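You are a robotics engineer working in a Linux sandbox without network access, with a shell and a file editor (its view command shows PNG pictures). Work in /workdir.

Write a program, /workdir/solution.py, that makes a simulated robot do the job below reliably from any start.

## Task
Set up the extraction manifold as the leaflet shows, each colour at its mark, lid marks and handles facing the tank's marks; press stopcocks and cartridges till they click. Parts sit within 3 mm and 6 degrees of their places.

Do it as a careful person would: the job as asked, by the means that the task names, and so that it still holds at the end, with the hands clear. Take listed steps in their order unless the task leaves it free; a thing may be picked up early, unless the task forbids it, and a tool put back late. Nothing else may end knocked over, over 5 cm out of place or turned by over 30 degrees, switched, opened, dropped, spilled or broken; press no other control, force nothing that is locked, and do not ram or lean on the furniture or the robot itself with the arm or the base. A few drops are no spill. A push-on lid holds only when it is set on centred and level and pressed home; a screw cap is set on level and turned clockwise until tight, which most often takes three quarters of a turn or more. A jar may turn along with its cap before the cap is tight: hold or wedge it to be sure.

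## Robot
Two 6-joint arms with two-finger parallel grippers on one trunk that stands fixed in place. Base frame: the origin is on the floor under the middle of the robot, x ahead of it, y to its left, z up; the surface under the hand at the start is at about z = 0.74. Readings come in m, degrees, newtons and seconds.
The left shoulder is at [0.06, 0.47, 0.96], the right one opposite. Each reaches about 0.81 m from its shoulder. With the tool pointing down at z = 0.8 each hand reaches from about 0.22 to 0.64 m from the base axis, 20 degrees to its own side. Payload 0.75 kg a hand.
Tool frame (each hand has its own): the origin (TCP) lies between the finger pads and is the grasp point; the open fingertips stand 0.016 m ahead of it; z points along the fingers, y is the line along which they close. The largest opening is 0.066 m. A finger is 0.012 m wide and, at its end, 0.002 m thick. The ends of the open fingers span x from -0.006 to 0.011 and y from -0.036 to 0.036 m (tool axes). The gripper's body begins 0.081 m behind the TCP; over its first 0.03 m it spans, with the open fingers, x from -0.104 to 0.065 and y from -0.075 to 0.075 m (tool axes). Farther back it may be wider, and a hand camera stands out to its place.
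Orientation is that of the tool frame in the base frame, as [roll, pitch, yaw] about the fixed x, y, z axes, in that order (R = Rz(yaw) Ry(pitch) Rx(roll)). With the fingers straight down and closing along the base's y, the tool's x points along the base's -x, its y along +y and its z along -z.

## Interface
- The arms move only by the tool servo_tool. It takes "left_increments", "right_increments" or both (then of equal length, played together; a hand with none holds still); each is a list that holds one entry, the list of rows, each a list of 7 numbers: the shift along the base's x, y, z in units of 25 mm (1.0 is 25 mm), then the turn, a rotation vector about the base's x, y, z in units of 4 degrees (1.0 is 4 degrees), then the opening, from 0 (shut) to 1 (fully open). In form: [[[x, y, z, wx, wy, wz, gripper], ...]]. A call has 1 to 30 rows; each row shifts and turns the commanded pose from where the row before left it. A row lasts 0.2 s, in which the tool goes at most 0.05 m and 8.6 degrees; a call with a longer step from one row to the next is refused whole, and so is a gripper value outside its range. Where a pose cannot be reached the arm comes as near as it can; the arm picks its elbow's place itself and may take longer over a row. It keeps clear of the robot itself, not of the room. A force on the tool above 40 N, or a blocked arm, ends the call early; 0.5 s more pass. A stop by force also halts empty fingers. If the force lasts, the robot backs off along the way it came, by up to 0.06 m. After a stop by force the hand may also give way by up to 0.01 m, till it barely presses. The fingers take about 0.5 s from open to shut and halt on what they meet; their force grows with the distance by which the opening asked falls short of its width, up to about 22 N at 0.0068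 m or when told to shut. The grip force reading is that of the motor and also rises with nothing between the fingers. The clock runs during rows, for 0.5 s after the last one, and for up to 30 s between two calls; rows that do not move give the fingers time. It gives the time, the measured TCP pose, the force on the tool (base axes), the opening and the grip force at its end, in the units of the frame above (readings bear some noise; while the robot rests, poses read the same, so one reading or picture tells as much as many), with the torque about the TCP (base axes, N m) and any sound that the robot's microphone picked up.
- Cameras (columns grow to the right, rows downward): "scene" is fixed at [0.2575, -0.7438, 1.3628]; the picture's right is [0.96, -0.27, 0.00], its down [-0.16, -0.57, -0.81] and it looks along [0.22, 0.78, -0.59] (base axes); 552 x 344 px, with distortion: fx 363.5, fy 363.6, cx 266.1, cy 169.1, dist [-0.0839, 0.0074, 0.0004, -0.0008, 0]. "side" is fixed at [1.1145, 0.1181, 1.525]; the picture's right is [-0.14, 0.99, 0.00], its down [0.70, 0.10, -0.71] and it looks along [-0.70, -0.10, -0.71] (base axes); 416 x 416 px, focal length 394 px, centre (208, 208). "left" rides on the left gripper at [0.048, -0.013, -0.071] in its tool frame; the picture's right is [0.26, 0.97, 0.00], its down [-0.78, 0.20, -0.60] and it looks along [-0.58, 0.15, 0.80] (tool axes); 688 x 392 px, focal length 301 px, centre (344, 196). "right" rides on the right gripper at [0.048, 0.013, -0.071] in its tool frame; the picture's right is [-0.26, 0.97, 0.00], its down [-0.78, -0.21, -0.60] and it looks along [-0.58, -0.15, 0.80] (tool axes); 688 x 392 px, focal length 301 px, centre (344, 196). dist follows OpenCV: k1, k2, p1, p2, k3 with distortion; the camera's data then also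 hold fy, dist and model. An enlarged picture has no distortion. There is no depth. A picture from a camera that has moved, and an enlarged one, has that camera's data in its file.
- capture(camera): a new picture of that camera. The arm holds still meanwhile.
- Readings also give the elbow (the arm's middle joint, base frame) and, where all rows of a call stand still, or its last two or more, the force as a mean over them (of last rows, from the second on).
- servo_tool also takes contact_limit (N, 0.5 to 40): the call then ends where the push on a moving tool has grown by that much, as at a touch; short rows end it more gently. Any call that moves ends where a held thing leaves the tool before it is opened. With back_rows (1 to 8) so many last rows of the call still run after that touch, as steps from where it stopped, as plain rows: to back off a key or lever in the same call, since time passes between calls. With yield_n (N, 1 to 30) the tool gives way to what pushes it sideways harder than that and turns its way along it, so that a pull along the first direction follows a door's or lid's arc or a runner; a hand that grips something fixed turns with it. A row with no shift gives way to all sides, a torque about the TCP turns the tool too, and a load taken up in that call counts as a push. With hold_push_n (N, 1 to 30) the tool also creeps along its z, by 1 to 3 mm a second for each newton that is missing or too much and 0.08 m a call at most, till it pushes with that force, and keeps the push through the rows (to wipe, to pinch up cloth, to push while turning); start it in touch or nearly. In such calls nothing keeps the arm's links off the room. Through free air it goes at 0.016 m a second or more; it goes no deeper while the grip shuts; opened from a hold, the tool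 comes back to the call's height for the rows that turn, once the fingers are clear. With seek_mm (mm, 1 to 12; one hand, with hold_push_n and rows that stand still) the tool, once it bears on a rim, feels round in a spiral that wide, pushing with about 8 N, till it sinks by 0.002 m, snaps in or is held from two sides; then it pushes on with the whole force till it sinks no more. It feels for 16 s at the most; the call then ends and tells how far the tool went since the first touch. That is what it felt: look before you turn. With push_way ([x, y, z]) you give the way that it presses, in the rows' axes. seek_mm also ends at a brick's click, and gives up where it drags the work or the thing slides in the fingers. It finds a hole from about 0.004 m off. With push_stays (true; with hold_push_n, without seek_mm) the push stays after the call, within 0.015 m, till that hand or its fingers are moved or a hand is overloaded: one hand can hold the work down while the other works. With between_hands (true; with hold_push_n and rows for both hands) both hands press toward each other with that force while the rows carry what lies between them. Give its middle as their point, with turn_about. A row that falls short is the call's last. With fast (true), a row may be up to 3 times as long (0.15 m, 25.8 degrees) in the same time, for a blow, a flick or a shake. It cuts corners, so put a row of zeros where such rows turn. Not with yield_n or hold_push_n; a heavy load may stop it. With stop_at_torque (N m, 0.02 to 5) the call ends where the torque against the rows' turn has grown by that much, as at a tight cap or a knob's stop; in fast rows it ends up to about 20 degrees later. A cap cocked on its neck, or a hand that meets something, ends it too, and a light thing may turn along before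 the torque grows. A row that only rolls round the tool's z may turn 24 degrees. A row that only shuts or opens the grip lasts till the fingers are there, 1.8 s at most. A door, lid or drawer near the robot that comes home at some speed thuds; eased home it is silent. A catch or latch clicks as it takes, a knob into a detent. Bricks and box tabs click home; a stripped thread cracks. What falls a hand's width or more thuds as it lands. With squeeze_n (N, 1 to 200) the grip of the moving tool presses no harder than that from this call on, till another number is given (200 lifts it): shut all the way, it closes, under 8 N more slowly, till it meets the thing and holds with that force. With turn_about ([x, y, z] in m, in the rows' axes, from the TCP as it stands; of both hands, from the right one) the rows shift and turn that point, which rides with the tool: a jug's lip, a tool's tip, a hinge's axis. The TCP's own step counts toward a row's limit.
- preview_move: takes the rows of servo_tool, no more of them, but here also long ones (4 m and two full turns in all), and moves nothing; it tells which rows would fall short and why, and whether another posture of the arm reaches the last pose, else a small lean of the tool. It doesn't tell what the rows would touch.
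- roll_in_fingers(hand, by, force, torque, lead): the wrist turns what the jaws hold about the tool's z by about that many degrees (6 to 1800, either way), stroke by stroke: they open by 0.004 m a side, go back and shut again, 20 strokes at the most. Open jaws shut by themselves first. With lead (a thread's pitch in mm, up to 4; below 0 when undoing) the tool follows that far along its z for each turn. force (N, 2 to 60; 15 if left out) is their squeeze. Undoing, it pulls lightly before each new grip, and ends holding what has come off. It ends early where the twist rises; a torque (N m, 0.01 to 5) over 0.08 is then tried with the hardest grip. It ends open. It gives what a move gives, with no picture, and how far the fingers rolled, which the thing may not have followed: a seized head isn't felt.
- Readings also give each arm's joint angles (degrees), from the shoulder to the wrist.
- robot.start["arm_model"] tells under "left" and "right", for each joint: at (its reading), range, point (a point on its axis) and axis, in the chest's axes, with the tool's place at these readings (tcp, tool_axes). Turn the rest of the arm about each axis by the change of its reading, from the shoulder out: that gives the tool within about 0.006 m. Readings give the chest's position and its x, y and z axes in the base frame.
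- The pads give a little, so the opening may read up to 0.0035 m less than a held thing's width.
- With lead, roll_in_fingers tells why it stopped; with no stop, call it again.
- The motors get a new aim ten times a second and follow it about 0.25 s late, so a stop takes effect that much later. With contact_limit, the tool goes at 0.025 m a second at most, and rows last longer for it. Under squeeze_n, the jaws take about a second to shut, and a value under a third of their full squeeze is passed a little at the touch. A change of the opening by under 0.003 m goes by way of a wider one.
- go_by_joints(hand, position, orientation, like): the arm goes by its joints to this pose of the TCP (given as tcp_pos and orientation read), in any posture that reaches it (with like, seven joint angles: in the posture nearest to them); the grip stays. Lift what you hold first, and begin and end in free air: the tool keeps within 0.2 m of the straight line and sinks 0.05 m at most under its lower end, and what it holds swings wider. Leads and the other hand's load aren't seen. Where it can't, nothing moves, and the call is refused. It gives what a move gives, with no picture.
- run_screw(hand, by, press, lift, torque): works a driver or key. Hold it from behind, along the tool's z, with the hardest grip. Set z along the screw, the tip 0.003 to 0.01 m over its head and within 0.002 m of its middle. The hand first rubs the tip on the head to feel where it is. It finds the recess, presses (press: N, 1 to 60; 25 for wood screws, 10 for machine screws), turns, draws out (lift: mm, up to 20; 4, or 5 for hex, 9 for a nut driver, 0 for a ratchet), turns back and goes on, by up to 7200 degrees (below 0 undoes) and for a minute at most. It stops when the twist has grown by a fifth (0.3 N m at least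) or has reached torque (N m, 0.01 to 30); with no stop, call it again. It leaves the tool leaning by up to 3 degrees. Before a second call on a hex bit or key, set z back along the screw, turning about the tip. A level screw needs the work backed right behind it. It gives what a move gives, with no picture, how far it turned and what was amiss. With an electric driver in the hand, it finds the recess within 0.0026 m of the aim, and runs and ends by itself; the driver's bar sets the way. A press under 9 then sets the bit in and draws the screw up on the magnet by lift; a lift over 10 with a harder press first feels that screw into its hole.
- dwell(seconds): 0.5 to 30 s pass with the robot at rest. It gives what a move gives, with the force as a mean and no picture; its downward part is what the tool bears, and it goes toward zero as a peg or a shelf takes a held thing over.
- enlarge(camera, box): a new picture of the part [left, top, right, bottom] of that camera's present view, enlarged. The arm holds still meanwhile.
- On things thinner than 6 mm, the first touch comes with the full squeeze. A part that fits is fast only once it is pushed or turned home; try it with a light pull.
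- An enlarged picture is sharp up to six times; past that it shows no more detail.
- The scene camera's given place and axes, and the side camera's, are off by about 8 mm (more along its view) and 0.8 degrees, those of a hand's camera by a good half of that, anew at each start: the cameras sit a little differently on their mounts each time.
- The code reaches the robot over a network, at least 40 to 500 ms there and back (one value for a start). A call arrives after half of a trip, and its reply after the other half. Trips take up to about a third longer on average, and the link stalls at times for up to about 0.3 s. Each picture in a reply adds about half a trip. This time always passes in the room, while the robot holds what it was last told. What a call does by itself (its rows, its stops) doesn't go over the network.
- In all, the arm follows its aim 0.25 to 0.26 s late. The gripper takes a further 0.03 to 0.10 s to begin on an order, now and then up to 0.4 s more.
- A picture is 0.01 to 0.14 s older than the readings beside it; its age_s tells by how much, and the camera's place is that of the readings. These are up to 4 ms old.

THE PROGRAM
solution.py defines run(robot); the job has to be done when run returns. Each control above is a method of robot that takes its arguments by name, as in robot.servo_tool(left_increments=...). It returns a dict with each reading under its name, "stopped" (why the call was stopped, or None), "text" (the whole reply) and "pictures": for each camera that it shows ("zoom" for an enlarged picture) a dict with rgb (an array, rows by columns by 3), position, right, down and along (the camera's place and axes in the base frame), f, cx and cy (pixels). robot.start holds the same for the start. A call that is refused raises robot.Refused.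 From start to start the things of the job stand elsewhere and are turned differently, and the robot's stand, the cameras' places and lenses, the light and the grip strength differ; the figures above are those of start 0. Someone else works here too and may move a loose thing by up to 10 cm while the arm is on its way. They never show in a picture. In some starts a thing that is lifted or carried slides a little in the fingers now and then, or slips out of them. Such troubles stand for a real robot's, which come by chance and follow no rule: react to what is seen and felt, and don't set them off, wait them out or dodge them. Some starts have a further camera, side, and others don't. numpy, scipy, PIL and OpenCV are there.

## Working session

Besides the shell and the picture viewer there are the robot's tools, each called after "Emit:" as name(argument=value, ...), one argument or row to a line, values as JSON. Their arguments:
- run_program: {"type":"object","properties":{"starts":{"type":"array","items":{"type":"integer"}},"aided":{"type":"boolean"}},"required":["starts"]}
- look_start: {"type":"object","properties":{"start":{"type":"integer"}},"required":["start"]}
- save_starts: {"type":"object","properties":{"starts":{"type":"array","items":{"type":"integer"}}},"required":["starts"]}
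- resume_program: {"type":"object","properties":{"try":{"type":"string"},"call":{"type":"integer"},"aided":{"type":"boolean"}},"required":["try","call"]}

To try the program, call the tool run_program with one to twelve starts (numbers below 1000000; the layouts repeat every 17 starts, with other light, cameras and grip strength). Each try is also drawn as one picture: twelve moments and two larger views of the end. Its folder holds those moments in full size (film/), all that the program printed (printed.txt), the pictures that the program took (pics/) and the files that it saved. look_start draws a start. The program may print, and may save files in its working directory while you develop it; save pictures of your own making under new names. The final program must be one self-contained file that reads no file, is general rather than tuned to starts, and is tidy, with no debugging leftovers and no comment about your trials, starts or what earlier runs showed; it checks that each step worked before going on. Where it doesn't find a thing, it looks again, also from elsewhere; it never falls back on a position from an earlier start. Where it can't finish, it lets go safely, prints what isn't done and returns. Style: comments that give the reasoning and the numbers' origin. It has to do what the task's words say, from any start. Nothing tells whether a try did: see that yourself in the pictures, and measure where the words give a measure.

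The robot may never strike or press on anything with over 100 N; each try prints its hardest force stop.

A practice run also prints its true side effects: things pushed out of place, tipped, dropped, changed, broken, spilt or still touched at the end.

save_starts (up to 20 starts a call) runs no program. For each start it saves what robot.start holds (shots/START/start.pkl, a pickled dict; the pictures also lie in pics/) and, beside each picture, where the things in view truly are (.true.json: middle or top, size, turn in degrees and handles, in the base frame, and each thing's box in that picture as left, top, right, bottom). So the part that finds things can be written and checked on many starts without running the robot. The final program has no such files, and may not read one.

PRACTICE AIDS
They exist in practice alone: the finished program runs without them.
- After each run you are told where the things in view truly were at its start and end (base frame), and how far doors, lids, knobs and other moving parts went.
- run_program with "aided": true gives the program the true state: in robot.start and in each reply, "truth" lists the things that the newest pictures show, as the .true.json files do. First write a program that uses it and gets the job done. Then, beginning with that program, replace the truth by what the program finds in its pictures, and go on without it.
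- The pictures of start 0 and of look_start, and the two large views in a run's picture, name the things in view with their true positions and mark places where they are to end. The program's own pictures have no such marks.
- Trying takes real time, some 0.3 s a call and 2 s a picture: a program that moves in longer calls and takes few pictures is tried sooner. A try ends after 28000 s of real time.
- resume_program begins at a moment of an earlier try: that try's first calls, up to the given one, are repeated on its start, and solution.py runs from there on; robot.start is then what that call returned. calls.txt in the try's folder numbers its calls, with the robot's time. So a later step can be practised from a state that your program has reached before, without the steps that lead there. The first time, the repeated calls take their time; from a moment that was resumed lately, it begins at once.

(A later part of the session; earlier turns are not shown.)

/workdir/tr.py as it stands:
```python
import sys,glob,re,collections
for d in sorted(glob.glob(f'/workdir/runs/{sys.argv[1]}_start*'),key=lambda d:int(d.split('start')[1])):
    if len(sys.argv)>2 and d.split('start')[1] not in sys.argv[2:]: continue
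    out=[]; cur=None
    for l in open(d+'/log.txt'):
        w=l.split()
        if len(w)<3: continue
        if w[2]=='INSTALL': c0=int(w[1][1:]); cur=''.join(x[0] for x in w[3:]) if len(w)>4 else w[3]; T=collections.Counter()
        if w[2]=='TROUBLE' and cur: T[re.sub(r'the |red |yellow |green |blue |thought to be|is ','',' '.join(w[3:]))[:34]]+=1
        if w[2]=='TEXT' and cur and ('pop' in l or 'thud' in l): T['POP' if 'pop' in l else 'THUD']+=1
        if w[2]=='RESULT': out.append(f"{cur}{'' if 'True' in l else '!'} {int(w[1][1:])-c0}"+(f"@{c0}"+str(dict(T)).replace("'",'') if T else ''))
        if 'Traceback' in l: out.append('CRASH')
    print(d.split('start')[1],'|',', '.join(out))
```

```bash
cd /workdir; cat src/d_vision.py src/e_kinematics.py
```

```text
# ------------------------------------------------------------------------------------------
# Seeing: a shape's outline is laid on the edges of one or more pictures.
# ------------------------------------------------------------------------------------------

# For each paint, the mix of red, green and blue that is higher inside it than beside it. The
# colours' mixes sum to zero, so that shade and gloss make no edges in them.
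EDGE_MIX = np.array([[1, -.75, -.25], [.6, .4, -1], [-.6, 1, -.4], [-.5, -.5, 1], [-.3, -.4, -.3],
                     [-.4, -.3, -.3], [.6, 0, .4], [1.2, -2.2, 1.2], [0, 0, 0]], np.float32)
# The step in that mix, as a share of the local brightness, that counts as a full edge.
FULL_EDGE = np.array([.25, .25, .14, .22, .22, .16, .16, .16, 1], np.float32)
# Brightness and two tints: where a white part may be the lighter or the darker, a step in any is an edge.
ANY_MIX = np.array([[.33, .33, .33], [-.75, 1.5, -.75], [-1.2, 0, 1.2]], np.float32).T
# Hue (degrees), hue tolerance and least saturation of the four colours. The mat is green too,
# with a saturation of 0.2 to 0.3; brass and wood have hues under 40.
COLOUR_RANGE = {RED: (0, 18, .28), YELLOW: (49, 13, .33), GREEN: (133, 24, .38), BLUE: (222, 17, .33)}


class View:
    """A picture with its camera: pose has x to the right, y down and z along the view."""

    def __init__(self, picture, pose, gains=1.0, screens=()):
        self.pose = pose
        self.focal = float(picture["f"])
        self.centre = np.array([picture["cx"], picture["cy"]], float) - 0.5
        self.rgb, self.gains = picture["rgb"], np.float32(gains)
        self.size = np.array(self.rgb.shape[1::-1])
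        self.screens = list(screens)  # (shape, pose) of what may hide the things looked for
        self._blurred, self._colours = {}, {}

    @property
    def image(self):
        return self.rgb.astype(np.float32) * self.gains

    def project(self, points):
        local = (points - self.pose[:3, 3]) @ self.pose[:3, :3]
        depth = np.maximum(local[..., 2], 1e-3)
        return self.centre + self.focal * local[..., :2] / depth[..., None], depth

    def rays(self, pixels):
        flat = (np.asarray(pixels, float) - self.centre) / self.focal
        return flat @ self.pose[:3, :2].T + self.pose[:3, 2]

    def at_height(self, pixels, height):
        rays = self.rays(pixels)
        return self.pose[:3, 3] + rays * ((height - self.pose[2, 3]) / np.minimum(rays[..., 2:], -1e-3))

    def within(self, pixels, margin=3):
        return ((pixels > margin) & (pixels < self.size - 1 - margin)).all(-1)

    def cast(self, points):
        """Where the ray to each point first meets one of the screens (1: at the point), and the paint there."""
        nearest, paints = np.full(len(points), np.inf), np.full(len(points), PLAIN)
        if not self.screens:
            return nearest, paints
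        eye = self.pose[:3, 3]
        middles = np.array([carry(pose, shape.middle) for shape, pose in self.screens]) - eye
        radii = np.array([shape.radius for shape, _ in self.screens])
        crossing = np.sum(middles ** 2, 1) - (unit(points - eye) @ middles.T) ** 2 < radii ** 2
        for k in np.flatnonzero(crossing.any(0)):
            shape, pose = self.screens[k]
            rays, back = np.flatnonzero(crossing[:, k]), inverse(pose)
            hits, found = shape.cast(carry(back, eye), carry(back, points[rays]))
            nearer = hits < nearest[rays]
            nearest[rays[nearer]], paints[rays[nearer]] = hits[nearer], found[nearer]
        return nearest, paints

    def blurred(self, sigma):
        if sigma not in self._blurred:
            self._blurred[sigma] = cv2.GaussianBlur(self.image, (0, 0), sigma)
        return self._blurred[sigma]

    def colours(self, veiled=False):
        """How surely each pixel is red, yellow, green or blue, from 0 to 1. Behind glass they are half as strong."""
        if veiled not in self._colours:
            hue, saturation, value = cv2.split(cv2.cvtColor(self.blurred(0.8), cv2.COLOR_RGB2HSV))
            saturation = saturation * value / (value + 6) * (2 if veiled else 1)
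            self._colours[veiled] = np.dstack([
                np.clip((width + 8 * veiled - np.abs((hue - middle + 180) % 360 - 180)) / 6 + 0.5, 0, 1)
                * np.clip((saturation - least) / 0.1 + 0.5, 0, 1) * (value > 30)
                for middle, width, least in COLOUR_RANGE.values()]).astype(np.float32)
        return self._colours[veiled]

    def patches(self, mask, least=4):
        """Middle and area of the connected patches of a mask."""
        _, _, stats, middles = cv2.connectedComponentsWithStats(mask.astype(np.uint8))
        keep = 1 + np.flatnonzero(stats[1:, cv2.CC_STAT_AREA] >= least)
        return middles[keep], stats[keep, cv2.CC_STAT_AREA]


def pick_pixels(image, pixels):
    pixels = pixels.astype(np.float32)
    return cv2.remap(image, pixels[..., 0], pixels[..., 1], cv2.INTER_LINEAR, borderMode=cv2.BORDER_REPLICATE)


class Outline:
    """The edge points that a view should show of a shape, each with its normal and inner paint."""

    def __init__(self, view, shape, pose):
        back = inverse(pose)
        eye = carry(back, view.pose[:3, 3])
        local, ways = shape.lines(eye)
        index = np.flatnonzero(view.within(view.project(carry(pose, local))[0]))
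        index = index[shape.cast(eye, local[index], shrink=0.25 * MM)[0] > 1]
        hits, backdrop = view.cast(carry(pose, local[index]))
        index, backdrop = index[hits > 0.995], backdrop[hits > 0.995]
        points = carry(pose, local[index])
        pixels, depth = view.project(points)
        along = view.project(points + ways[index] @ pose[:3, :3].T * 1e-4)[0] - pixels
        end_on = np.linalg.norm(along, axis=1) < 0.2 * 1e-4 * view.focal / depth
        normals = unit(along)[:, ::-1] * [1, -1]
        aside = normals @ (back[:3, :3] @ view.pose[:3, :2]).T
        aside *= np.maximum(0.5 * MM, 1.3 * depth / view.focal)[:, None]
        _, paints = shape.cast(eye, np.r_[local[index] - aside, local[index] + aside])
        before, after = paints.reshape(2, -1)
        blends_in = (np.minimum(before, after) == backdrop) & (np.maximum(before, after) == PLAIN)
        # Off the bench a small part is shaded by the fingers, and behind it may be the lid, the leaflet or the room.
        raised = shape.radius < 50 * MM and pose[2, 3] > BENCH + 30 * MM
        either_way = (np.minimum(before, after) == WHITE) & (backdrop != DARK) & raised
        keep = (before != after) & ~end_on & (either_way | ~blends_in)
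        self.either_way = either_way[keep]
        self.points, self.pixels, self.depth = points[keep], pixels[keep], depth[keep]
        self.normals = (normals * np.where(before < after, 1, -1)[:, None])[keep]  # from inside to outside
        self.paints = np.minimum(before, after)[keep]
        self.view = view
        self.veiled = any(screen.encloses(carry(inverse(at) @ pose, shape.middle)) for screen, at in view.screens)

    def contrast(self, pixels, gap, sigma):
        """The step in each point's mix across the pixels (points by tries), and that as a share of a full edge."""
        across = self.normals[:, None] * gap
        image = self.view.blurred(sigma)
        inner, outer = pick_pixels(image, pixels - across), pick_pixels(image, pixels + across)
        step = ((inner - outer) @ EDGE_MIX[self.paints][:, :, None])[..., 0]
        step[self.either_way] = np.linalg.norm((inner - outer)[self.either_way] @ ANY_MIX, axis=-1)
        share = step / ((inner + outer) @ np.full(3, 1 / 6, np.float32) + 12) / FULL_EDGE[self.paints][:, None]
        tinted = np.flatnonzero(self.paints <= BLUE)
        if len(tinted):
            inward = (self.normals * (1 + 1 * MM * self.view.focal / self.depth)[:, None])[tinted, None]
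            # Gloss washes the colour out at a round part's very edge, so it is also sought 1 mm inside.
            sure = np.maximum(*[pick_pixels(self.view.colours(self.veiled), (pixels - across)[tinted] - inside)
                                for inside in (self.normals[tinted, None], inward)])
            share[tinted] *= np.minimum(2 * sure[np.arange(len(tinted)), :, self.paints[tinted]], 1)
        white = self.paints == WHITE
        if white.any():
            red, green, blue = cv2.split(pick_pixels(image, (pixels - across - self.normals[:, None])[white]))
            low, high = np.minimum(np.minimum(red, green), blue), np.maximum(np.maximum(red, green), blue)
            share[white] = np.minimum(share[white], 1.5) * np.clip((low / (high + 6) - 0.72) / 0.08, 0, 1)
        return step, share * self.view.within(pixels, 1)

    def best_shift(self, reach, stride):
        """The shift in the picture, up to reach pixels, at which the most points lie on edges, and their count."""
        line = np.arange(-int(reach / stride), int(reach / stride) + 1) * stride
        shifts = np.stack(np.meshgrid(line, line), -1).reshape(-1, 2)
        shifts = shifts[np.linalg.norm(shifts, axis=1) <= reach + 1e-6].astype(np.float32)
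        pixels = self.pixels.astype(np.float32)[:, None] + shifts
        _, share = self.contrast(pixels, max(1.0, 0.9 * stride), 0.8 if stride < 3.3 else 1.5)
        votes = np.clip(share, -0.3, 1).sum(0)
        return shifts[votes.argmax()], votes.max()

    def nearest_edges(self, reach):
        """For each point, how far out along its normal the picture's edge lies (pixels), and how strong it is."""
        stride = max(1.0, reach / 8)
        offsets = np.arange(-round(reach / stride) - 1, round(reach / stride) + 2) * stride
        pixels = self.pixels[:, None] + self.normals[:, None] * offsets[:, None]
        step, share = self.contrast(pixels, 1.2 * stride, 0.8 if stride < 2 else 1.5)
        peak = (step[:, 1:-1] >= step[:, :-2]) & (step[:, 1:-1] >= step[:, 2:])
        merit = peak * np.sqrt(np.clip(share[:, 1:-1], 0, 2)) / (1 + 0.6 * (offsets[1:-1] / reach) ** 2)
        rows, best = np.arange(len(step)), merit.argmax(1) + 1
        a, b, c = step[rows, best - 1], step[rows, best], step[rows, best + 1]
        between = np.clip(0.5 * (c - a) / np.maximum(2 * b - a - c, 1e-3), -0.5, 0.5)
        strength = np.clip((share[rows, best] - 0.2) / 0.5, 0, 1) * peak[rows, best - 1]
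        return offsets[best] + between * stride, strength

    def rates(self, origin):
        """Pixels that each point moves along its normal for a step of the shape about the origin."""
        slant = np.sum(self.normals * (self.pixels - self.view.centre), 1) / self.view.focal
        rate = np.c_[self.normals, -slant] @ self.view.pose[:3, :3].T * (self.view.focal / self.depth)[:, None]
        return np.c_[rate, cross(self.points - origin, rate)]


class Fit:
    """A pose found in pictures. Of count outline points the share support lies on edges."""

    def __init__(self, pose, outline=None, support=0.0, information=np.zeros((6, 6)), pull=np.zeros(6)):
        """information and pull: the normal equations of the edges alone, for a step from that pose."""
        self.pose, self.outline, self.support, self.information, self.pull = pose, outline, support, information, pull
        self.count = len(outline.points) if outline else 0

    @property
    def merit(self):
        """Support, marked down where so few points show that they might lie on edges by chance."""
        return self.support * self.count / (self.count + 8)

    @property
    def evidence(self):
        """How many more points lie on edges than the four in ten that clutter may give."""
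        return (self.support - 0.4) * self.count

    def verdict(self, least):
        """The step from the pose that the edges alone ask for, and its inverse covariance.

        Edge points are not independent, and the models' sizes are a percent off. So no fit is better than
        least across the view, and none tells distance or foreshortening well.
        """
        points, eye = self.outline.points, self.outline.view.pose[:3, 3]
        middle, size = points.mean(0), np.linalg.norm(points.std(0))
        along = np.outer(*[unit(middle - eye)] * 2)
        floor = block_diag(least ** 2 * np.eye(3) + np.outer(*[0.012 * (middle - eye)] * 2),
                           (0.2 * MM / size) ** 2 * along + (0.7 * DEG + 0.5 * MM / size) ** 2 * (np.eye(3) - along))
        rates = step_rates(middle, self.pose[:3, 3])
        spread = np.linalg.inv(self.information + belief(50, 50, 20, 20))
        return spread @ self.pull, np.linalg.inv(6 * spread + rates @ floor @ rates.T)


def belief(across, height, lean, spin):
    """Inverse covariance of a pose known to so many mm across and in height, and degrees of lean and spin."""
    return np.diag(np.array([across * MM, across * MM, height * MM, lean * DEG, lean * DEG, spin * DEG]) ** -2.0)


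def refine(view, shape, pose, prior, reach=3 * MM, expected=None):
    """Fit the shape's pose to the view's edges, from a guess that is off by up to reach across the view."""
    expected = pose if expected is None else expected
    for share in (1, 0.7, 0.45, 0.25, 0.12, 0.05, 0):
        outline = Outline(view, shape, pose)
        if len(outline.points) < 6:
            return Fit(pose)
        per_metre = view.focal / np.median(outline.depth)
        # Rounded corners and facets put real edges some 0.1 mm off the plain solids' edges.
        noise = np.hypot(0.4, 0.1 * MM * per_metre)
        window = max(4 * noise, 2.0, share * reach * per_metre)
        offsets, strength = outline.nearest_edges(window)
        rates, scale, step = outline.rates(pose[:3, 3]), window / 4, np.zeros(6)
        pull = prior @ step_between(pose, expected)
        for slack in (2.5, 1.5, 1.2):  # edges far from the others' verdict lose their say
            weight = strength / scale ** 2 / (1 + ((offsets - rates @ step) / (slack * scale)) ** 2) ** 2
            information = rates.T @ (rates * weight[:, None])
            step = np.linalg.solve(information + prior, rates.T @ (weight * offsets) + pull)
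        pose = nudged(pose, step)
    support = np.mean(strength * (np.abs(offsets) < 2.6 * noise))
    return Fit(pose, outline, support, information, prior @ step - pull)


def slide(view, shape, pose, reach, stride, level=True):
    """Move the pose, level or else across the view, to where its outline matches best; also gives the match."""
    outline = Outline(view, shape, pose)
    if len(outline.points) < 6:
        return pose, 0.0
    middle = outline.points.mean(0)
    pixel, depth = view.project(middle)
    per_metre = view.focal / depth
    offset, votes = outline.best_shift(reach * per_metre, max(1.2, stride * per_metre))
    if level and view.rays(pixel + offset)[2] < -0.3:
        moved = view.at_height(pixel + offset, middle[2])
    else:
        moved = view.pose[:3, 3] + view.rays(pixel + offset) * depth
    return shift(*(moved - middle)) @ pose, votes / (len(outline.points) + 8)


# ------------------------------------------------------------------------------------------
# An arm's geometry. The lengths and ranges are those of robot.start["arm_model"]; the joints
# are counted as on the right arm: waist, shoulder, elbow, forearm roll, wrist bend, wrist roll.
# ------------------------------------------------------------------------------------------

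UPPER_ARM, FOREARM, WRIST_TO_TCP = 0.30594, 0.3, 0.19974
CRANK = np.arctan2(0.06, 0.3)  # the elbow stands 60 mm ahead of the upright upper arm
# The wrist is kept bent one way: servo_tool does not take it through the straight posture.
JOINT_RANGE = np.array([[-175, -104, 2, -178, 3, -178], [175, 70, 178, 178, 126, 178]]) * DEG
# How far each joint (rows) gives under the weight that hangs out along the upper arm, the
# forearm, the tool's z and its x (columns) when that is level; fitted to readings at rest.
SAG = np.array([[0, 0, 0, 0], [1.09, .45, .21, -.08], [0, .57, -.04, -.08], [0, 0, .89, -.06],
                [0, 0, .16, .14], [0, 0, 0, .28]]) * DEG


def links(joints):
    """Poses, from the shoulder, of the waist, elbow, rolled forearm (at the wrist) and TCP."""
    q = np.moveaxis(joints, -1, 0)
    waist = turn(2, q[0])
    elbow = waist @ turn(1, q[1] + CRANK) @ shift(z=UPPER_ARM) @ turn(1, q[2] - CRANK)
    wrist = elbow @ shift(z=FOREARM) @ turn(2, q[3])
    return waist, elbow, wrist, wrist @ turn(1, q[4]) @ turn(2, q[5]) @ shift(z=WRIST_TO_TCP)


def joint_axes(joints):
    """Direction of each joint's axis and a point on it, from the shoulder."""
    waist, elbow, wrist, tool = [link[..., :3, :] for link in links(joints)]
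    return (np.stack([waist[..., 2], waist[..., 1], waist[..., 1], wrist[..., 2], wrist[..., 1], tool[..., 2]], -2),
            np.stack([waist[..., 3]] * 2 + [elbow[..., 3]] + [wrist[..., 3]] * 3, -2))


def sag(joints):
    """How far beyond its aim each joint comes to rest under the arm's weight."""
    _, elbow, _, tool = [link[..., :3, :] for link in links(joints)]
    levers = np.stack([unit(elbow[..., 3]), elbow[..., 2], tool[..., 2], tool[..., 0]], -2)
    return np.sum(joint_axes(joints)[0] * cross(SAG @ levers, -UP), -1)


def posture(tool):
    """Joint angles for TCP poses (from the shoulder); NaN out of reach."""
    wrist = tool[..., :3, 3] - WRIST_TO_TCP * tool[..., :3, 2]
    far = np.linalg.norm(wrist, axis=-1)
    with np.errstate(invalid="ignore"):
        slope = np.arccos(wrist[..., 2] / far)
        upper = slope - np.arccos((UPPER_ARM ** 2 + far ** 2 - FOREARM ** 2) / (2 * UPPER_ARM * far))
        fore = slope + np.arccos((FOREARM ** 2 + far ** 2 - UPPER_ARM ** 2) / (2 * FOREARM * far))
    rest = inverse(turn(2, heading(wrist)) @ turn(1, fore)) @ tool
    return np.stack([heading(wrist), upper - CRANK, fore - upper + CRANK, heading(rest[..., 2]),
                     np.arccos(np.clip(rest[..., 2, 2], -1, 1)), np.arctan2(rest[..., 2, 1], -rest[..., 2, 0])], -1)


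class Linkage:
    """Where an arm's fingertips and camera truly are for given readings of its joints.

    errors holds the offsets of the six joints, the step of the shoulder's mounting and that of
    the hand on the wrist. They are found at each start from pictures of the things on the bench.
    """
    # Their spread: readings are 2 to 6 degrees off in all, mostly in the wrist; a hand camera 0.5.
    SPREAD = np.r_[np.array([1, 0.6, 0.6, 2.5, 2, 2.5]) * DEG, np.repeat([2 * MM, 0.4 * DEG, 1.5 * MM, 0.5 * DEG], 3)]

    def __init__(self, shoulder, lens):
        self.shoulder = shoulder
        self.lens = lens  # the camera in the hand's frame
        self.set_errors(np.zeros(18))

    def set_errors(self, errors):
        self.errors = errors
        self.base = nudged(self.shoulder, errors[6:12])
        self.tips = nudged(FINGERTIPS, errors[12:])

    def hand(self, joints):
        return self.base @ links(joints + self.errors[:6])[3] @ self.tips

    def camera(self, joints):
        return self.hand(joints) @ self.lens

    def posture(self, hand):
        return posture(inverse(self.base) @ hand @ inverse(self.tips)) - self.errors[:6]

    def rates(self, joints, origin):
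        """How a pose at the origin, which rides with the hand, steps with each of the errors."""
        axes, points = joint_axes(joints + self.errors[:6])
        columns = [twists(axes @ self.base[:3, :3].T, carry(self.base, points), origin)]
        for frame in (self.base, self.hand(joints)):
            columns += [np.r_[frame[:3, :3], np.zeros((3, 3))], twists(frame[:3, :3].T, frame[:3, 3], origin)]
        return np.hstack(columns)


class Sighting:
    """A fit of a thing at rest, kept as its pose in the camera that saw it."""

    def __init__(self, linkage, joints, camera, thing, fit):
        self.linkage, self.joints, self.thing = linkage, joints, thing
        self.seen = inverse(camera) @ fit.pose
        self.information = fit.verdict(0.4 * MM)[1]  # the joints have that much play

    def pose(self):
        return self.linkage.camera(self.joints) @ self.seen


def calibrate(linkages, sightings):
    """Find the arms' errors and the things' poses with which all sightings agree best."""
    things = list(dict.fromkeys(s.thing for s in sightings))
    size = 18 * len(linkages) + 6 * len(things)
    own = {linkage: np.arange(18) + 18 * k for k, linkage in enumerate(linkages)}
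    own.update({thing: np.arange(6) + size - 6 * (k + 1) for k, thing in enumerate(things)})
    for slack in (1e4, 1e3, 200, 50, 20, 12, 12, 12):  # wrong fits and moved things lose their say by degrees
        information, pull = np.zeros((size, size)), np.zeros(size)
        for linkage in linkages:
            information[own[linkage], own[linkage]] += linkage.SPREAD ** -2
            pull[own[linkage]] -= linkage.errors / linkage.SPREAD ** 2
        for thing in things:
            expected, prior = thing.resting()
            information[np.ix_(own[thing], own[thing])] += prior
            pull[own[thing]] += prior @ step_between(thing.pose, expected)
        for s in sightings:
            pose = s.pose()
            miss = step_between(pose, s.thing.pose)
            rates = np.c_[s.linkage.rates(s.joints, pose[:3, 3]), -np.eye(6)]
            weighted = rates.T @ s.information / (1 + miss @ s.information @ miss / slack)
            both = np.r_[own[s.linkage], own[s.thing]]
            information[np.ix_(both, both)] += weighted @ rates
            pull[both] += weighted @ miss
        step = np.linalg.solve(information, pull)
        for linkage in linkages:
            linkage.set_errors(linkage.errors + step[own[linkage]])
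        for thing in things:
            thing.pose = nudged(thing.pose, step[own[thing]])
```

```bash
cd /workdir; cat src/h_find.py; cat dev/dbg.py dev/aid3.py dev/ed.py
```

```text
# ------------------------------------------------------------------------------------------
# Finding things anywhere on the bench.
# ------------------------------------------------------------------------------------------

# From where the right hand looks round, and the left one mirrored: the fingertips' place, then
# the heading, lean and roll of the tool. They are high enough to clear all that stands on the
# bench, show it from all sides, and turn the wrist many ways, which the calibration needs.
STATIONS = [((0.22, -0.33, 1.17), 10, -8, 0), ((0.45, -0.47, 1.12), 90, -8, 0), ((0.50, -0.33, 1.06), 140, -5, 0),
            ((0.47, -0.17, 1.07), 90, 12, 0), ((0.25, -0.10, 1.12), 10, 0, 0), ((0.40, -0.25, 1.05), 15, 30, 0),
            ((0.42, -0.02, 1.06), 50, 50, 130), ((0.47, -0.22, 1.06), -85, -10, 0)]
WORKPLACE = np.array([[0.18, -0.62], [0.80, 0.62]])  # the part of the bench within the arms' reach
MAT_COLOUR = np.array([0.78, 1, 0.90])               # of the bench's mat, where white comes out white
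SPOTTED = 0.6                                        # the merit from which a fit is believed without a lead


def in_workplace(points):
    return ((points[..., :2] > WORKPLACE[0]) & (points[..., :2] < WORKPLACE[1])).all(-1)


def white_balance(pictures):
    """Gains that give the mat, which fills much of the pictures, its true colour."""
    rgb = np.concatenate([picture["rgb"][::4, ::4].reshape(-1, 3) for picture in pictures]).astype(float)
    rgb = rgb[(rgb[:, 1] > 70) & (rgb[:, 1] < 240)]
    tints, mat = rgb / rgb[:, 1:2], MAT_COLOUR
    for width in (0.14, 0.1, 0.06):
        alike = tints[np.abs(tints - mat).max(1) < width]
        mat = np.median(alike, 0) if len(alike) > 500 else mat
    return MAT_COLOUR / mat


def plate_guesses(view, plate, ground, count=4):
    """Level poses of a thing at which the four sides of its plate lie best on edges, each with its score."""
    mesh, size = 6 * MM, 224  # of a map of the bench at the plate's height
    middle, sides = plate.corners.mean(0), np.ptp(plate.corners, axis=0)[:2] / mesh
    line = (np.arange(size) - size // 2) * mesh
    centre = np.r_[WORKPLACE.mean(0), ground]
    points = centre + np.stack(np.broadcast_arrays(line, line[:, None], plate.corners[:, 2].max()), -1)
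    pixels, _ = view.project(points)
    unhidden = np.kron(view.cast(points[::2, ::2].reshape(-1, 3))[0].reshape(size // 2, -1) > 0.7, np.ones((2, 2)))
    shown = cv2.erode(np.float32(view.within(pixels) * unhidden), None, iterations=3)
    rgb = pick_pixels(view.blurred(1.5), pixels)
    slopes = 2 * np.dstack(np.gradient(rgb @ EDGE_MIX[plate.paint])[::-1])
    slopes *= (shown / np.maximum(cv2.blur(rgb.mean(2), (3, 3)), 110) / FULL_EDGE[plate.paint])[..., None]
    guesses = []
    for angle in range(0, 180, 4):
        frame, score = shift(*centre) @ turn(2, angle * DEG), np.zeros((size, size), np.float32)
        warp = cv2.getRotationMatrix2D((size // 2, size // 2), angle, 1)
        for k, (across, along) in enumerate((sides, sides[::-1])):
            rise = cv2.warpAffine(cv2.transform(slopes, frame[None, :2, k]), warp, (size, size), flags=cv2.INTER_NEAREST)
            edges = sum(np.roll(cv2.dilate(np.clip(sign * rise, 0, 1), None), round(sign * across / 2), 1 - k)
                        for sign in (1, -1))
            score += cv2.boxFilter(edges, -1, (int(along), 3) if k else (3, int(along)), normalize=False)
        _, best, _, (column, row) = cv2.minMaxLoc(score)
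        guesses.append((best / 6 / sides.sum(), frame @ shift(line[column], line[row])))
    kept = []
    for score, pose in sorted(guesses, key=lambda guess: -guess[0]):
        if len(kept) < count and not any(np.less(apart(pose, other), (0.02, 14 * DEG)).all() for _, other in kept):
            kept.append((score, pose))
    return [(score, pose @ turn(2, half) @ shift(*-middle[:2])) for score, pose in kept for half in (0, np.pi)]


def mark_guesses(view, shape, ground):
    """Level poses at which two of the shape's coloured marks lie on patches of their colours, with scores."""
    marks = {solid.paint: solid.corners.mean(0) for solid in shape.solids if solid.paint in COLOURS}
    spots = {colour: view.at_height(view.patches(view.colours()[..., colour] > 0.5, 8)[0], ground + mark[2])
             for colour, mark in marks.items()}
    guesses = []
    for a, b in itertools.combinations(marks, 2):
        for p, q in itertools.product(spots[a], spots[b]):
            if abs(np.linalg.norm(q - p) / (marks[b] - marks[a])[0] - 1) < 0.15:
                pose = shift(*(p + q) / 2) @ turn(2, heading(q - p)) @ shift(*-(marks[a] + marks[b]) / 2)
                met = sum((np.linalg.norm(spots[c] - carry(pose, marks[c]), axis=1) < 8 * MM).any() for c in marks)
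                if not any(np.abs(pose - other).max() < 0.03 for _, other in guesses):
                    guesses.append((met / 3, pose))
    return guesses


class Finder:
    def __init__(self, cell):
        self.cell = cell

    @staticmethod
    def stations(arm):
        m = arm.mirror
        return [posture(inverse(arm.linkage.shoulder) @ shift(x, m * y, z) @ turn(2, m * way * DEG)
                        @ turn(1, (180 - lean) * DEG) @ turn(2, m * roll * DEG) @ inverse(FINGERTIPS))
                for (x, y, z), way, lean, roll in STATIONS]

    def find_fingers(self, arm):
        """See where the fingertips are in the hand's camera, which sits a little differently each time."""
        arm.grip(30 * MM)
        fingers, prior = Shape(finger_solids(arm.gap, 1)), belief(5, 8, 0.3, 0.3)
        view = self.cell.view(arm, carry(arm.hand, fingers.corners[fingers.corners[:, 2] == 0]), 9 * MM)
        view.pose, view.screens = arm.linkage.lens, []
        pose = slide(view, fingers, np.eye(4), 12 * MM, 0.5 * MM, level=False)[0]
        fit = refine(view, fingers, refine(view, fingers, pose, prior, 2 * MM).pose, prior, 1 * MM, np.eye(4))
        if fit.merit > FOUND:
            arm.linkage.lens = inverse(fit.pose) @ view.pose
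        arm.opening = WIDE_OPEN
        return fit.merit > FOUND

    def look_round(self, arm):
        """Visit all stations; gives the joint angles and the picture at each."""
        shots, fingers_found = [], False
        for joints in self.stations(arm):
            self.cell.go(arm, joints)
            picture = arm.picture()
            shots.append((arm, arm.joints, picture))
            fingers_found = fingers_found or self.find_fingers(arm)
        self.cell.park(arm)
        arm.gains = white_balance([picture for _, _, picture in shots])
        return shots

    def survey(self):
        """Find the large things, calibrate the arms on them, and then find the small ones."""
        cell = self.cell
        for arm in cell.arms:
            arm.glide(shift(z=max(1.06 - arm.hand[2, 3], 0.01)) @ arm.hand, 25 * MM)
            cell.park(arm)
        self.calibrate_on([shot for arm in cell.arms for shot in self.look_round(arm)])
        self.search(cell.large + cell.small)

    def calibrate_on(self, shots):
        cell = self.cell
        landmarks = [thing for thing in cell.large if thing is not cell.leaflet]
        # At first the cameras point some degrees off, and the pictures disagree by up to 50 mm.
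        for slack, prior in ((50, belief(15, 15, 3, 3)), (15, belief(8, 6, 2, 2)), (3, belief(4, 4, 1, 1))):
            views = []
            for arm, joints, picture in shots:
                with arm.supposing(joints):
                    views.append(cell.view_of(arm, picture))
            for thing in landmarks:
                if thing.lost:
                    self.spot_large(views, thing, belief(15, 15, 4, 6))
            sightings = []
            for thing, view in itertools.product(cell.known(), views):
                fit = cell.fit(view, thing, slack * MM, prior)
                if fit.merit > FOUND and fit.count > 50:
                    sightings.append(Sighting(view.arm.linkage, view.joints, view.pose, thing, fit))
            calibrate([arm.linkage for arm in cell.arms], sightings)
            for thing in landmarks:
                thing.lost = not any(sighting.thing is thing for sighting in sightings)
        self.spot_large(views, cell.leaflet, cell.leaflet.prior)

    def spot_large(self, views, thing, prior):
        views = [self.cell.screen(view, thing) for view in views]
        ground = thing.pose[2, 3] if thing.seated else BENCH + 4 * MM
        guesses = [(score, pose, view) for view in views
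                   for score, pose in plate_guesses(view, thing.plate, ground) + mark_guesses(view, thing.shape, ground)]
        # Of the leaflet a picture seldom shows more than one corner, but that clearly.
        best, merit, evidence = (Fit(None), SPOTTED, 9) if thing is self.cell.leaflet else (Fit(None), FOUND, 18)
        for rank, (_, pose, view) in enumerate(sorted(guesses, key=lambda guess: -guess[0])[:32]):
            if best.count and rank >= 8:
                break
            pose = refine(view, thing.shape, pose, belief(15, 10, 6, 6), 10 * MM).pose
            level = shift(*pose[:2, 3], BENCH) @ turn(2, heading(pose[:3, 0]))
            fit = refine(view, thing.shape, pose, prior, 4 * MM, level if thing.flat else pose)
            if fit.merit > merit and fit.evidence > max(best.evidence, evidence):
                best = fit
        if best.count:
            self.cell.place(thing, best.pose)

    def specks(self, view):
        """The small bright or coloured patches in the view that no known thing explains: paint and place."""
        whiteness = view.blurred(0.8).min(2)
        ground = cv2.morphologyEx(whiteness, cv2.MORPH_OPEN, np.ones((25, 25), np.uint8))
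        masks = {colour: view.colours()[..., colour] > 0.5 for colour in COLOURS}
        masks[WHITE] = whiteness > 1.15 * ground + 15
        found = [(min(area, 300) * (1 if paint == WHITE else 5), paint, point) for paint, mask in masks.items()
                 for _, area, point in self.unexplained(view, mask, paint, 80 if paint == WHITE else 15)]
        return [speck[1:] for speck in sorted(found, key=lambda speck: -speck[0])]

    def unexplained(self, view, mask, paint, least):
        """Pixel, area (mm2) and the point behind it, for each patch of the mask where that paint isn't expected."""
        self.cell.screen(view)
        eye, leaflet = view.pose[:3, 3], self.cell.leaflet
        margin = 4 * MM * np.array(list(itertools.product((0, -1, 1), repeat=2))) @ view.pose[:3, :2].T
        for pixel, count in zip(*view.patches(mask)):
            point = view.at_height(pixel, BENCH)
            area = count * (view.project(point)[1] / view.focal / MM) ** 2
            if least < area < 3000 and in_workplace(point):
                hits, paints = view.cast(point + margin)
                point = eye + (point - eye) * min(hits[0], 1)
                # The labels' letters, the gauge's brass and the leaflet's drawings have these colours too.
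                motley = (WHITE in paints and area < 50) or PLAIN in paints[hits < 1] or (
                    not leaflet.lost and Cell.room(point[None], 0, [(leaflet.shape, leaflet.pose)], False) < 1 * MM)
                if hits[0] > 0.4 and paint not in paints and not motley:
                    yield pixel, area, point

    def spot_small(self, view):
        """Try the loose parts, in all the ways they may lie, on each patch of their colour."""
        cell = self.cell
        loose = [part for part in cell.small if not part.seated and not cell.holder(part)]
        for colour in {part.colour for part in loose if part.lost}:
            for pixel, _, behind in self.unexplained(view, view.colours()[..., colour] > 0.5, colour, 4):
                grounds = [BENCH + 4 * MM] + [behind[2]] * bool(behind[2] > BENCH + 40 * MM)
                fits = [(self.try_rests(cell.screen(view, part), part, pixel, ground), part) for part in loose
                        for ground in grounds if part.colour == colour and view.within(pixel, 40)]
                fits = [(fit, part) for fit, part in fits if fit.merit > SPOTTED]
                if fits:
                    # A tube shows only its band, and that is like a cartridge's; in a cup it is a tube.
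                    fit, part = max(fits, key=lambda pair: (self.in_cup(pair[1], pair[0].pose), pair[0].evidence))
                    if part.lost:
                        cell.place(part, self.grounded(view, part, fit.pose))
                cell.screen(view)

    def in_cup(self, part, pose):
        board = self.cell.boards[0]
        return part in self.cell.tubes and not board.lost and pose[2, 2] > 0.95 and any(
            np.linalg.norm(carry(board.pose @ cup.frame, np.zeros(3))[:2] - pose[:2, 3]) < 15 * MM
            for cup in board.shape.solids if isinstance(cup, Round))

    @staticmethod
    def try_rests(view, part, pixel, ground):
        tries = []
        for rest in part.rests:
            tint = carry(rest, part.tint)
            pose = shift(*view.at_height(pixel, ground + tint[2]) - tint) @ rest
            tries.append(slide(view, part.shape, pose, 9 * MM, 1.3 * MM))
        fits = [refine(view, part.shape, pose, belief(10, 5, 12, 15), 4 * MM)
                for pose, _ in sorted(tries, key=lambda pair: -pair[1])[:8]]
        best = max(fits, key=lambda fit: fit.evidence)
        return refine(view, part.shape, best.pose, belief(10, 5, 12, 15), 2 * MM)

    def grounded(self, view, part, pose):
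        """One picture tells depth poorly: move the part along the line of sight onto what is under it."""
        corners, eye = carry(pose, part.shape.corners), view.pose[:3, 3]
        lowest = corners[corners[:, 2].argmin()]
        ground = BENCH
        for thing in self.cell.known(self.cell.small + [self.cell.leaflet]):
            top = carry(thing.pose, thing.plate.corners)[:, 2].max()
            if (np.abs(carry(inverse(thing.pose), lowest))[:2] < thing.plate.corners.max(0)[:2]).all():
                ground = max(ground, top if top < lowest[2] + 15 * MM else 0)
        if abs(ground - lowest[2]) > 15 * MM:
            return pose
        return shift(*(eye - lowest) * (ground - lowest[2]) / (eye[2] - lowest[2])) @ pose

    def scan(self, arm):
        """From where the arm stands, see whether the large things are still in place, and look for lost things."""
        cell = self.cell
        view = cell.view(arm)
        for thing in cell.large:
            covered = (thing is cell.rack and thing.seated) or (thing is cell.tank and cell.lid.seated)
            if covered or cell.holder(thing):
                continue
            if not thing.lost and thing is not cell.leaflet:
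                fit = cell.fit(view, thing, 8 * MM)
                if fit.count > 70 and fit.merit < 0.25:
                    cell.lose(thing)
            if thing.lost:
                self.spot_large([view], thing, thing.prior)
        enlarged = []
        for paint, point in self.specks(view) if any(part.lost for part in cell.small) else ():
            sought = any(part.lost and paint in part.shape.paints for part in cell.small)
            near = enlarged + [part.middle for part in cell.small if not part.lost and paint in part.shape.paints]
            if sought and len(enlarged) < 8 and all(np.linalg.norm(point - other) > 20 * MM for other in near):
                enlarged.append(point)
                self.spot_small(cell.view(arm, point[None], 60 * MM))

    def search(self, things):
        """Look from where they stand and then from all stations, with the free hands, till the things are found."""
        cell = self.cell
        free = [arm for arm in cell.arms if not arm.load]
        for station, arm in itertools.product([None] + list(range(len(STATIONS))), free):
            if not any(thing.lost for thing in things):
                break
            if station is not None:
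                cell.park(cell.other(arm))
                arm.opening = WIDE_OPEN
                cell.go(arm, self.stations(arm)[station])
            self.scan(arm)


# ---- development wrapper: logging only ----
import sys, os, pickle, time, traceback, re
cv2.setNumThreads(1)
np.set_printoptions(precision=1, suppress=True, linewidth=200)
U6 = np.array([MM] * 3 + [DEG] * 3)
START = int(os.getcwd().split('start')[-1].split('_')[0]) if '_start' in os.getcwd() else 0
DBG = dict(t=0, n=0, truth={}, calls=0, pics=0, cell=None)
LOG = open('log.txt', 'w') if '_start' in os.getcwd() else None
def _gs(g):
    G = g.poses[0]; return f"({G[0,3]*1e3:.0f},z{G[2,3]*1e3:.0f} l{angle_between(G[:3,2],-UP)/DEG:.0f}{'^' if G[2,0]>.01 else ''})"
Plan.__repr__ = lambda p: f"{p.cost:.1f}" + (p.arm.side[0].upper() + _gs(p.grasp) + (_gs(p.next_grasp) if p.next_grasp else '') if p.arm else '')
def note(*a):
    print(f"{DBG['t']:.0f}s c{DBG['calls']}", *[f'{x:.1f}' if isinstance(x, float) else re.sub(r'\[ +', '[', re.sub(' +', ' ', str(x))) for x in a], file=LOG, flush=True)
def _key(n):
    w = n.split(); return ' '.join(w[-2:]) if 'board' in n else (w[0] + ' ' + w[-1] if w[0] in COLOURS.values() else w[-1])
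def true_of(thing, fresh=False):
    t = DBG['truth'].get(thing.name)
    if t is None or (fresh and t['call'] != DBG['lastpic']): return None
    return shift(*t['centre']) @ turn(2, t['yaw'] * DEG) @ turn(0, t.get('tilt', 0) * DEG) @ shift(*-thing.shape.middle)
class Spy:
    def __init__(s, r):
        s.r = r; s.start = r.start; s.Refused = r.Refused; s.take(r.start, True)
    def take(s, r, pic):
        DBG['t'] = r.get('time', DBG['t'])
        if pic:
            DBG['lastpic'] = DBG['calls']
            for t in r.get('truth', []): DBG['truth'][_key(t['name'])] = dict(t, call=DBG['calls'])
    def __getattr__(s, n):
        def f(**k):
            r = getattr(s.r, n)(**k); DBG['calls'] += 1; DBG['pics'] += bool(r.get('pictures')); s.take(r, bool(r.get('pictures')))
            odd = [l for l in r['text'].split('\n') if not re.match(r'(time|left|right|chest|stops so|stopped in)', l)] if not r.get('pictures') else []
            if odd or r['stopped']: note('TEXT', odd, r['stopped'])
            return r
        return f
def overlay(view, items, text):
    im = np.clip(view.image, 0, 255).astype(np.uint8)[:, :, ::-1].copy()
    if not hasattr(view, 'n'): DBG['n'] += 1; view.n = DBG['n']; view.drawn = {}; view.fits = []
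    shape, pose, col = items[0]; view.drawn[shape] = Outline(view, shape, pose).pixels, text
    for (px, _), col in zip(view.drawn.values(), [(255, 0, 255), (255, 255, 0), (0, 128, 255)] * 9):
        for u in px: cv2.circle(im, tuple((u * 8).astype(int)), 10, col, -1, cv2.LINE_AA, 3)
    for c, w in (((0, 0, 0), 3), ((0, 255, 255), 1)): cv2.putText(im, f"{view.n} " + ', '.join(t for _, t in view.drawn.values()), (3, im.shape[0] - 6), 0, .7, c, w)
    cv2.imwrite(f"v{view.n:03d}.jpg", im)
    return f"v{view.n}"
def versus(thing, pose):
    T = true_of(thing)
    if T is None: return ''
    t = DBG['truth'][thing.name]
    return f"err {(carry(pose, thing.shape.middle) - t['centre']) / MM} tilt {angle_between(pose[:3, 2], UP) / DEG:.1f}/{t.get('tilt', 0)} yaw {heading(pose[:3, 0]) / DEG:.1f}/{t['yaw']}"
def keep(cell, view, thing, **more):
    view.fits.append(dict(pose=view.pose, name=thing.name, before=thing.pose, things={t.name: t.pose for t in cell.known() if not t.lost}, **more))
    pickle.dump(dict(rgb=cv2.imencode('.png', view.rgb)[1] if len(view.fits) == 1 else view.png, f=view.focal, c=view.centre + .5, gains=view.gains, side=view.arm.side, fits=view.fits,
                     hands=[(x.gap, x.hand) for x in (view.arm, cell.other(view.arm))], truth=dict(DBG['truth']), **view.fits[-1]), open(f"v{view.n:03d}.pkl", 'wb'))
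    if len(view.fits) == 1: view.png = pickle.load(open(f"v{view.n:03d}.pkl", 'rb'))['rgb']
_fit = Cell.fit
def fit_(self, view, thing, *a, **k):
    f = _fit(self, view, thing, *a, **k)
    if sys._getframe(1).f_code.co_name in ('calibrate_on', 'scan'): return f
    n = overlay(view, [(thing.shape, f.pose, (255, 0, 255))], f'{thing.name} {f.merit:.2f}')
    note(n, view.arm.side[0], thing.name, f'm{f.merit:.2f} n{f.count}', step_between(thing.pose, f.pose) / U6, versus(thing, f.pose))
    keep(self, view, thing, fit=f.pose, args=a, kw=k)
    return f
if LOG: Cell.fit = fit_
_rests = Finder.try_rests
def rests_(self, view, part, pixel, ground):
    f = _rests(view, part, pixel, ground)
    if f.merit > .3:
        n = overlay(view, [(part.shape, f.pose, (255, 0, 255))], f'{part.name} {f.merit:.2f}'); keep(self.cell, view, part, fit=f.pose, pixel=pixel, ground=ground)
        note(n, 'rests', part.name, f'm{f.merit:.2f} n{f.count}', versus(part, f.pose))
    return f
if LOG: Finder.try_rests = rests_
_place = Cell.place
def place_(self, thing, pose):
    if thing.lost: note('FOUND', thing.name, versus(thing, pose))
    _place(self, thing, pose)
if LOG: Cell.place = place_
_cal = Finder.calibrate_on
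def cal_(self, shots):
    pickle.dump(dict(shots=[(a.side, q, p) for a, q, p in shots], arms={a.side: (a.linkage.lens, a.gains, a.joints) for a in self.cell.arms}, truth=dict(DBG['truth'])), open('shots.pkl', 'wb'))
    t = time.process_time(); _cal(self, shots); note('calibrated', time.process_time() - t, [a.linkage.errors[:6] / DEG for a in self.cell.arms])
if LOG: Finder.calibrate_on = cal_
_settle = Arm.settle
def settle(self, hand, *a, **k):
    c = DBG['calls']; r = _settle(self, hand, *a, **k); note('settle', self.side, DBG['calls'] - c, step_between(hand, self.hand) / U6); return r
Arm.settle = settle
_grip = Arm.grip
def grip(self, o, *a, **k):
    h = self.hand; _grip(self, o, *a, **k); note('grip', self.side, o / MM, self.gap / MM, step_between(h, self.hand)[:3] / MM)
Arm.grip = grip

def truly(part):
    P, B = true_of(part), true_of(part.base)
    if P is None or B is None: return ''
    if B[:3, 0] @ part.base.pose[:3, 0] < 0: B = B @ turn(2, np.pi)
    return f"truly {(carry(inverse(B @ part.seat), carry(P, part.shape.middle)) - part.shape.middle) / MM} tilt {DBG['truth'][part.name].get('tilt')} yaw {wrapped(heading(P[:3, 0]) - heading(B[:3, 0])) / DEG:.0f}"
_send = Arm.send
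MOV = open('moves.pkl', 'wb') if LOG else None
_read = Arm.read
def read(self, r):
    _read(self, r); self.wrench = np.r_[r[self.side + "_wrist_force"], r[self.side + '_wrist_torque']]; self.squeeze = r[self.side + '_grasp_force']
Arm.read = read
def send(self, aims, **k):
    q0, a0 = self.joints, self.aim
    try: _send(self, aims, **k)
    finally: pickle.dump(dict(call=DBG['calls'], side=self.side, q0=q0, q=self.joints, a0=a0, aims=np.array(aims), w=self.wrench, load=self.load and self.load.name, gap=self.gap, sq=self.squeeze), MOV); MOV.flush()
Arm.send = send
def _wrap(cls, name, before=None, after=None):
    f = getattr(cls, name)
    def g(self, *a, **k):
        if before: note(*before(self, *a))
        t = time.process_time(); r = f(self, *a, **k)
        if after: note(*after(self, r, *a), *([f'cpu {time.process_time() - t:.0f}'] if time.process_time() - t > 2 else []))
        return r
    setattr(cls, name, g)
def _off(s): o = s.offsets() / MM; return f"off {o.mean(0)} zmax {o[:, 2].max():.1f} ang {step_between(s.at(0), s.part.pose)[3:] / DEG}"
_wrap(Planner, 'plan', after=lambda s, r, p: ('PLAN', p.name, r, '' if r.site is None else r.site[:3, 3] / MM))
_wrap(Planner, 'vantage', after=lambda s, r, *a: ('vantage', len(r)))
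_wrap(Fitter, 'measure', after=lambda s, r, *a: ('MEASURE', r, _off(s), truly(s.part)))
_wrap(Fitter, 'clicked', after=lambda s, r: ('clicked', r, _off(s)))
_wrap(Fitter, 'enter', after=lambda s, r, c, *a: ('ENTERED', c / MM, _off(s)))
_wrap(Arm, 'bear_down', before=lambda s, f, p: ('bear', f))
_wrap(Job, 'install', after=lambda s, r, p: ('RESULT', p.name, p.seated, truly(p)))
_wrap(Job, 'recover', before=lambda s, *a: ('TROUBLE', sys.exc_info()[1]))
_wrap(Cell, 'lose', before=lambda s, t: ('LOSE', t.name, sys._getframe(2).f_code.co_name))
_install = Job.install
def install_(self, part):
    c = self.cell
    pickle.dump(dict(arms=[(a.linkage.errors, a.linkage.lens, a.gains, a.aim, a.opening, a.clicks, a.mount, a.wide) for a in c.arms], things=[(t.pose, t.lost, t.seated) for t in c.large + c.small], truth=DBG['truth'], calls=DBG['calls']), open(f"state_{DBG['calls']}.pkl", 'wb'))
    note('INSTALL', part.name)
    if part.name == os.environ.get('STOP', globals().get('STOP')) or DBG['calls'] > globals().get('MAXCALLS', 2500): raise SystemExit
    _install(self, part)
Job.install = install_
_survey = Finder.survey
def survey_(self):
    c = self.cell
    if not globals().get('STATE'):
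        _survey(self)
        for t in c.large + c.small: note('SURVEY', t.name, 'LOST' if t.lost else versus(t, t.pose))
        return
    d = pickle.load(open(STATE, 'rb')); DBG['truth'] = d['truth']; DBG['calls'] = d['calls']
    for a, (e, *rest) in zip(c.arms, d['arms']): a.linkage.set_errors(e); a.linkage.lens, a.gains, a.aim, a.opening, a.clicks, a.mount, a.wide = rest
    for t, s in zip(c.large + c.small, d['things']): t.pose, t.lost, t.seated = s
Finder.survey = survey_
def run(robot):
    global print
    _print = __import__("builtins").print
    def print(*a, **k): _print(*a, **k) if k or sys._getframe(1).f_code.co_name == 'run' else None
    if globals().get('STATE') and 'left_joint angles' not in robot.start: robot.start.update({k: v for k, v in robot.dwell(seconds=0.5).items() if k != 'pictures'})
    robot = Spy(robot); t0 = time.time(); job = Job(robot); cell = job.cell
    try: job.run()
    except SystemExit: pass
    except Exception: note(traceback.format_exc()); print(traceback.format_exc()[-400:])
    print('seated', sum(t.seated for t in cell.known()), 'clicks', cell.clicks, DBG['calls'], DBG['pics'], round(time.time() - t0), round(time.process_time()), __import__("resource").getrusage(0).ru_maxrss // 1024)
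def ed(f,*pairs):
    p='/workdir/src/'+f if '/' not in f else f; s=open(p).read()
    for a,b in zip(pairs[::2],pairs[1::2]):
        assert s.count(a)==1,(s.count(a),a); s=s.replace(a,b)
    open(p,'w').write(s)
def between(f,a,b,new):
    p='/workdir/src/'+f if '/' not in f else f; s=open(p).read(); assert s.count(a)==1,(s.count(a),a); i=s.index(a); j=s.index(b,i+1) if b else len(s)
    open(p,'w').write(s[:i]+new+s[j:])
```

```bash
cd /workdir; python3 tr.py 017 | cut -c1-260; ls runs/017_start0 | grep -v '^v' | head -40
```

```text
0 | rack 33, rt 30, yt 33, gt! 272@181{tube not in its place: 1, tube nowhere to be seen: 5, None: 1}, bt 40, gt! 288@493{tube nowhere to be seen: 6, None: 1}
4 | rack 40, rt 44, yt 31, gt! 295@244{tube not in its place: 1, tube nowhere to be seen: 5, None: 1}, bt 43, gt! 286@582{tube nowhere to be seen: 6, None: 1}
5 | rack 418@83{rack does not sit right: 5}, rt 35, yt 52, gt 34, bt 30, lid 174@652{lid does not go in: 1}, rs 107@826{stopcock does not go in: 1}, ys 87@933{left arm does not reach: 1, POP: 1}, gs 58@1020{stopcock not where it was : 1}, bs 53
6 | rack 43, rt 27, yt 42, gt! 286@187{tube not in its place: 1, tube nowhere to be seen: 5, None: 1}, bt 35, gt! 278@508{tube nowhere to be seen: 6, None: 1}
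7 | rack 96@81{rack does not sit right: 1}, rt 30, yt 31, gt 28, bt 42, lid 177@308{lid does not sit right: 1}, rs 50, ys 70@535{left arm was stopped: stopped in r: 1}, gs 93@605{fingers missed stopcock: 1}, bs 62, rc 73@760{cartridge not where it was : 1, POP
8 | rack 316@105{rack does not sit right: 1, tank not where it was: 1, rack does not go in: 1}, rt 29, yt 34, gt 43, bt 43, lid 119, rs 133@689{left arm was stopped: stopped in r: 1, stopcock has slipped out: 1}, ys 141@822{stopcock not where it was : 1}, gs 6
9 | rack 40, rt 38, yt 37, gt 33, bt 30, lid 70, rs 65, ys 49, gs 161@441{fingers missed stopcock: 1, stopcock not where it was : 1}, bs 52, rc 62@654{POP: 4}, yc 98@716{POP: 4, cartridge does not click: 1}, gc! 297@814{POP: 5, cartridge does not go in: 2, car
11 | rack 40, rt 38, yt 33, gt 33, bt 29, lid! 256@260{left arm does not reach: 1, there no way to take lid to its pl: 4, lid does not go in: 1, None: 1}, lid 70, rs 50@586{POP: 1}, ys 144@636{fingers missed stopcock: 1, stopcock not where it was : 1}, gs 54, 
13 | rack 185@106{rack does not sit right: 3, left arm was stopped: stopped in r: 1}, rt 37, yt 30, gt! 270@358{tube not in its place: 1, tube nowhere to be seen: 5, None: 1}, bt 33, gt! 284@661{tube nowhere to be seen: 6, None: 1}
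16 | rack 83@84{rack does not sit right: 1}, rt 35, yt 33, gt! 120@235{tube not in its place: 1, tube not where it was : 3, there no way to take tube to its p: 2, None: 1}, bt 40, gt! 42@395{there no way to take tube to its p: 3, tube not where it was : 3, Non
calls.txt
film
film.png
log.txt
moves.pkl
pics
printed.txt
shots.pkl
solution.py
state_118.pkl
state_148.pkl
state_181.pkl
state_453.pkl
state_493.pkl
state_85.pkl
```

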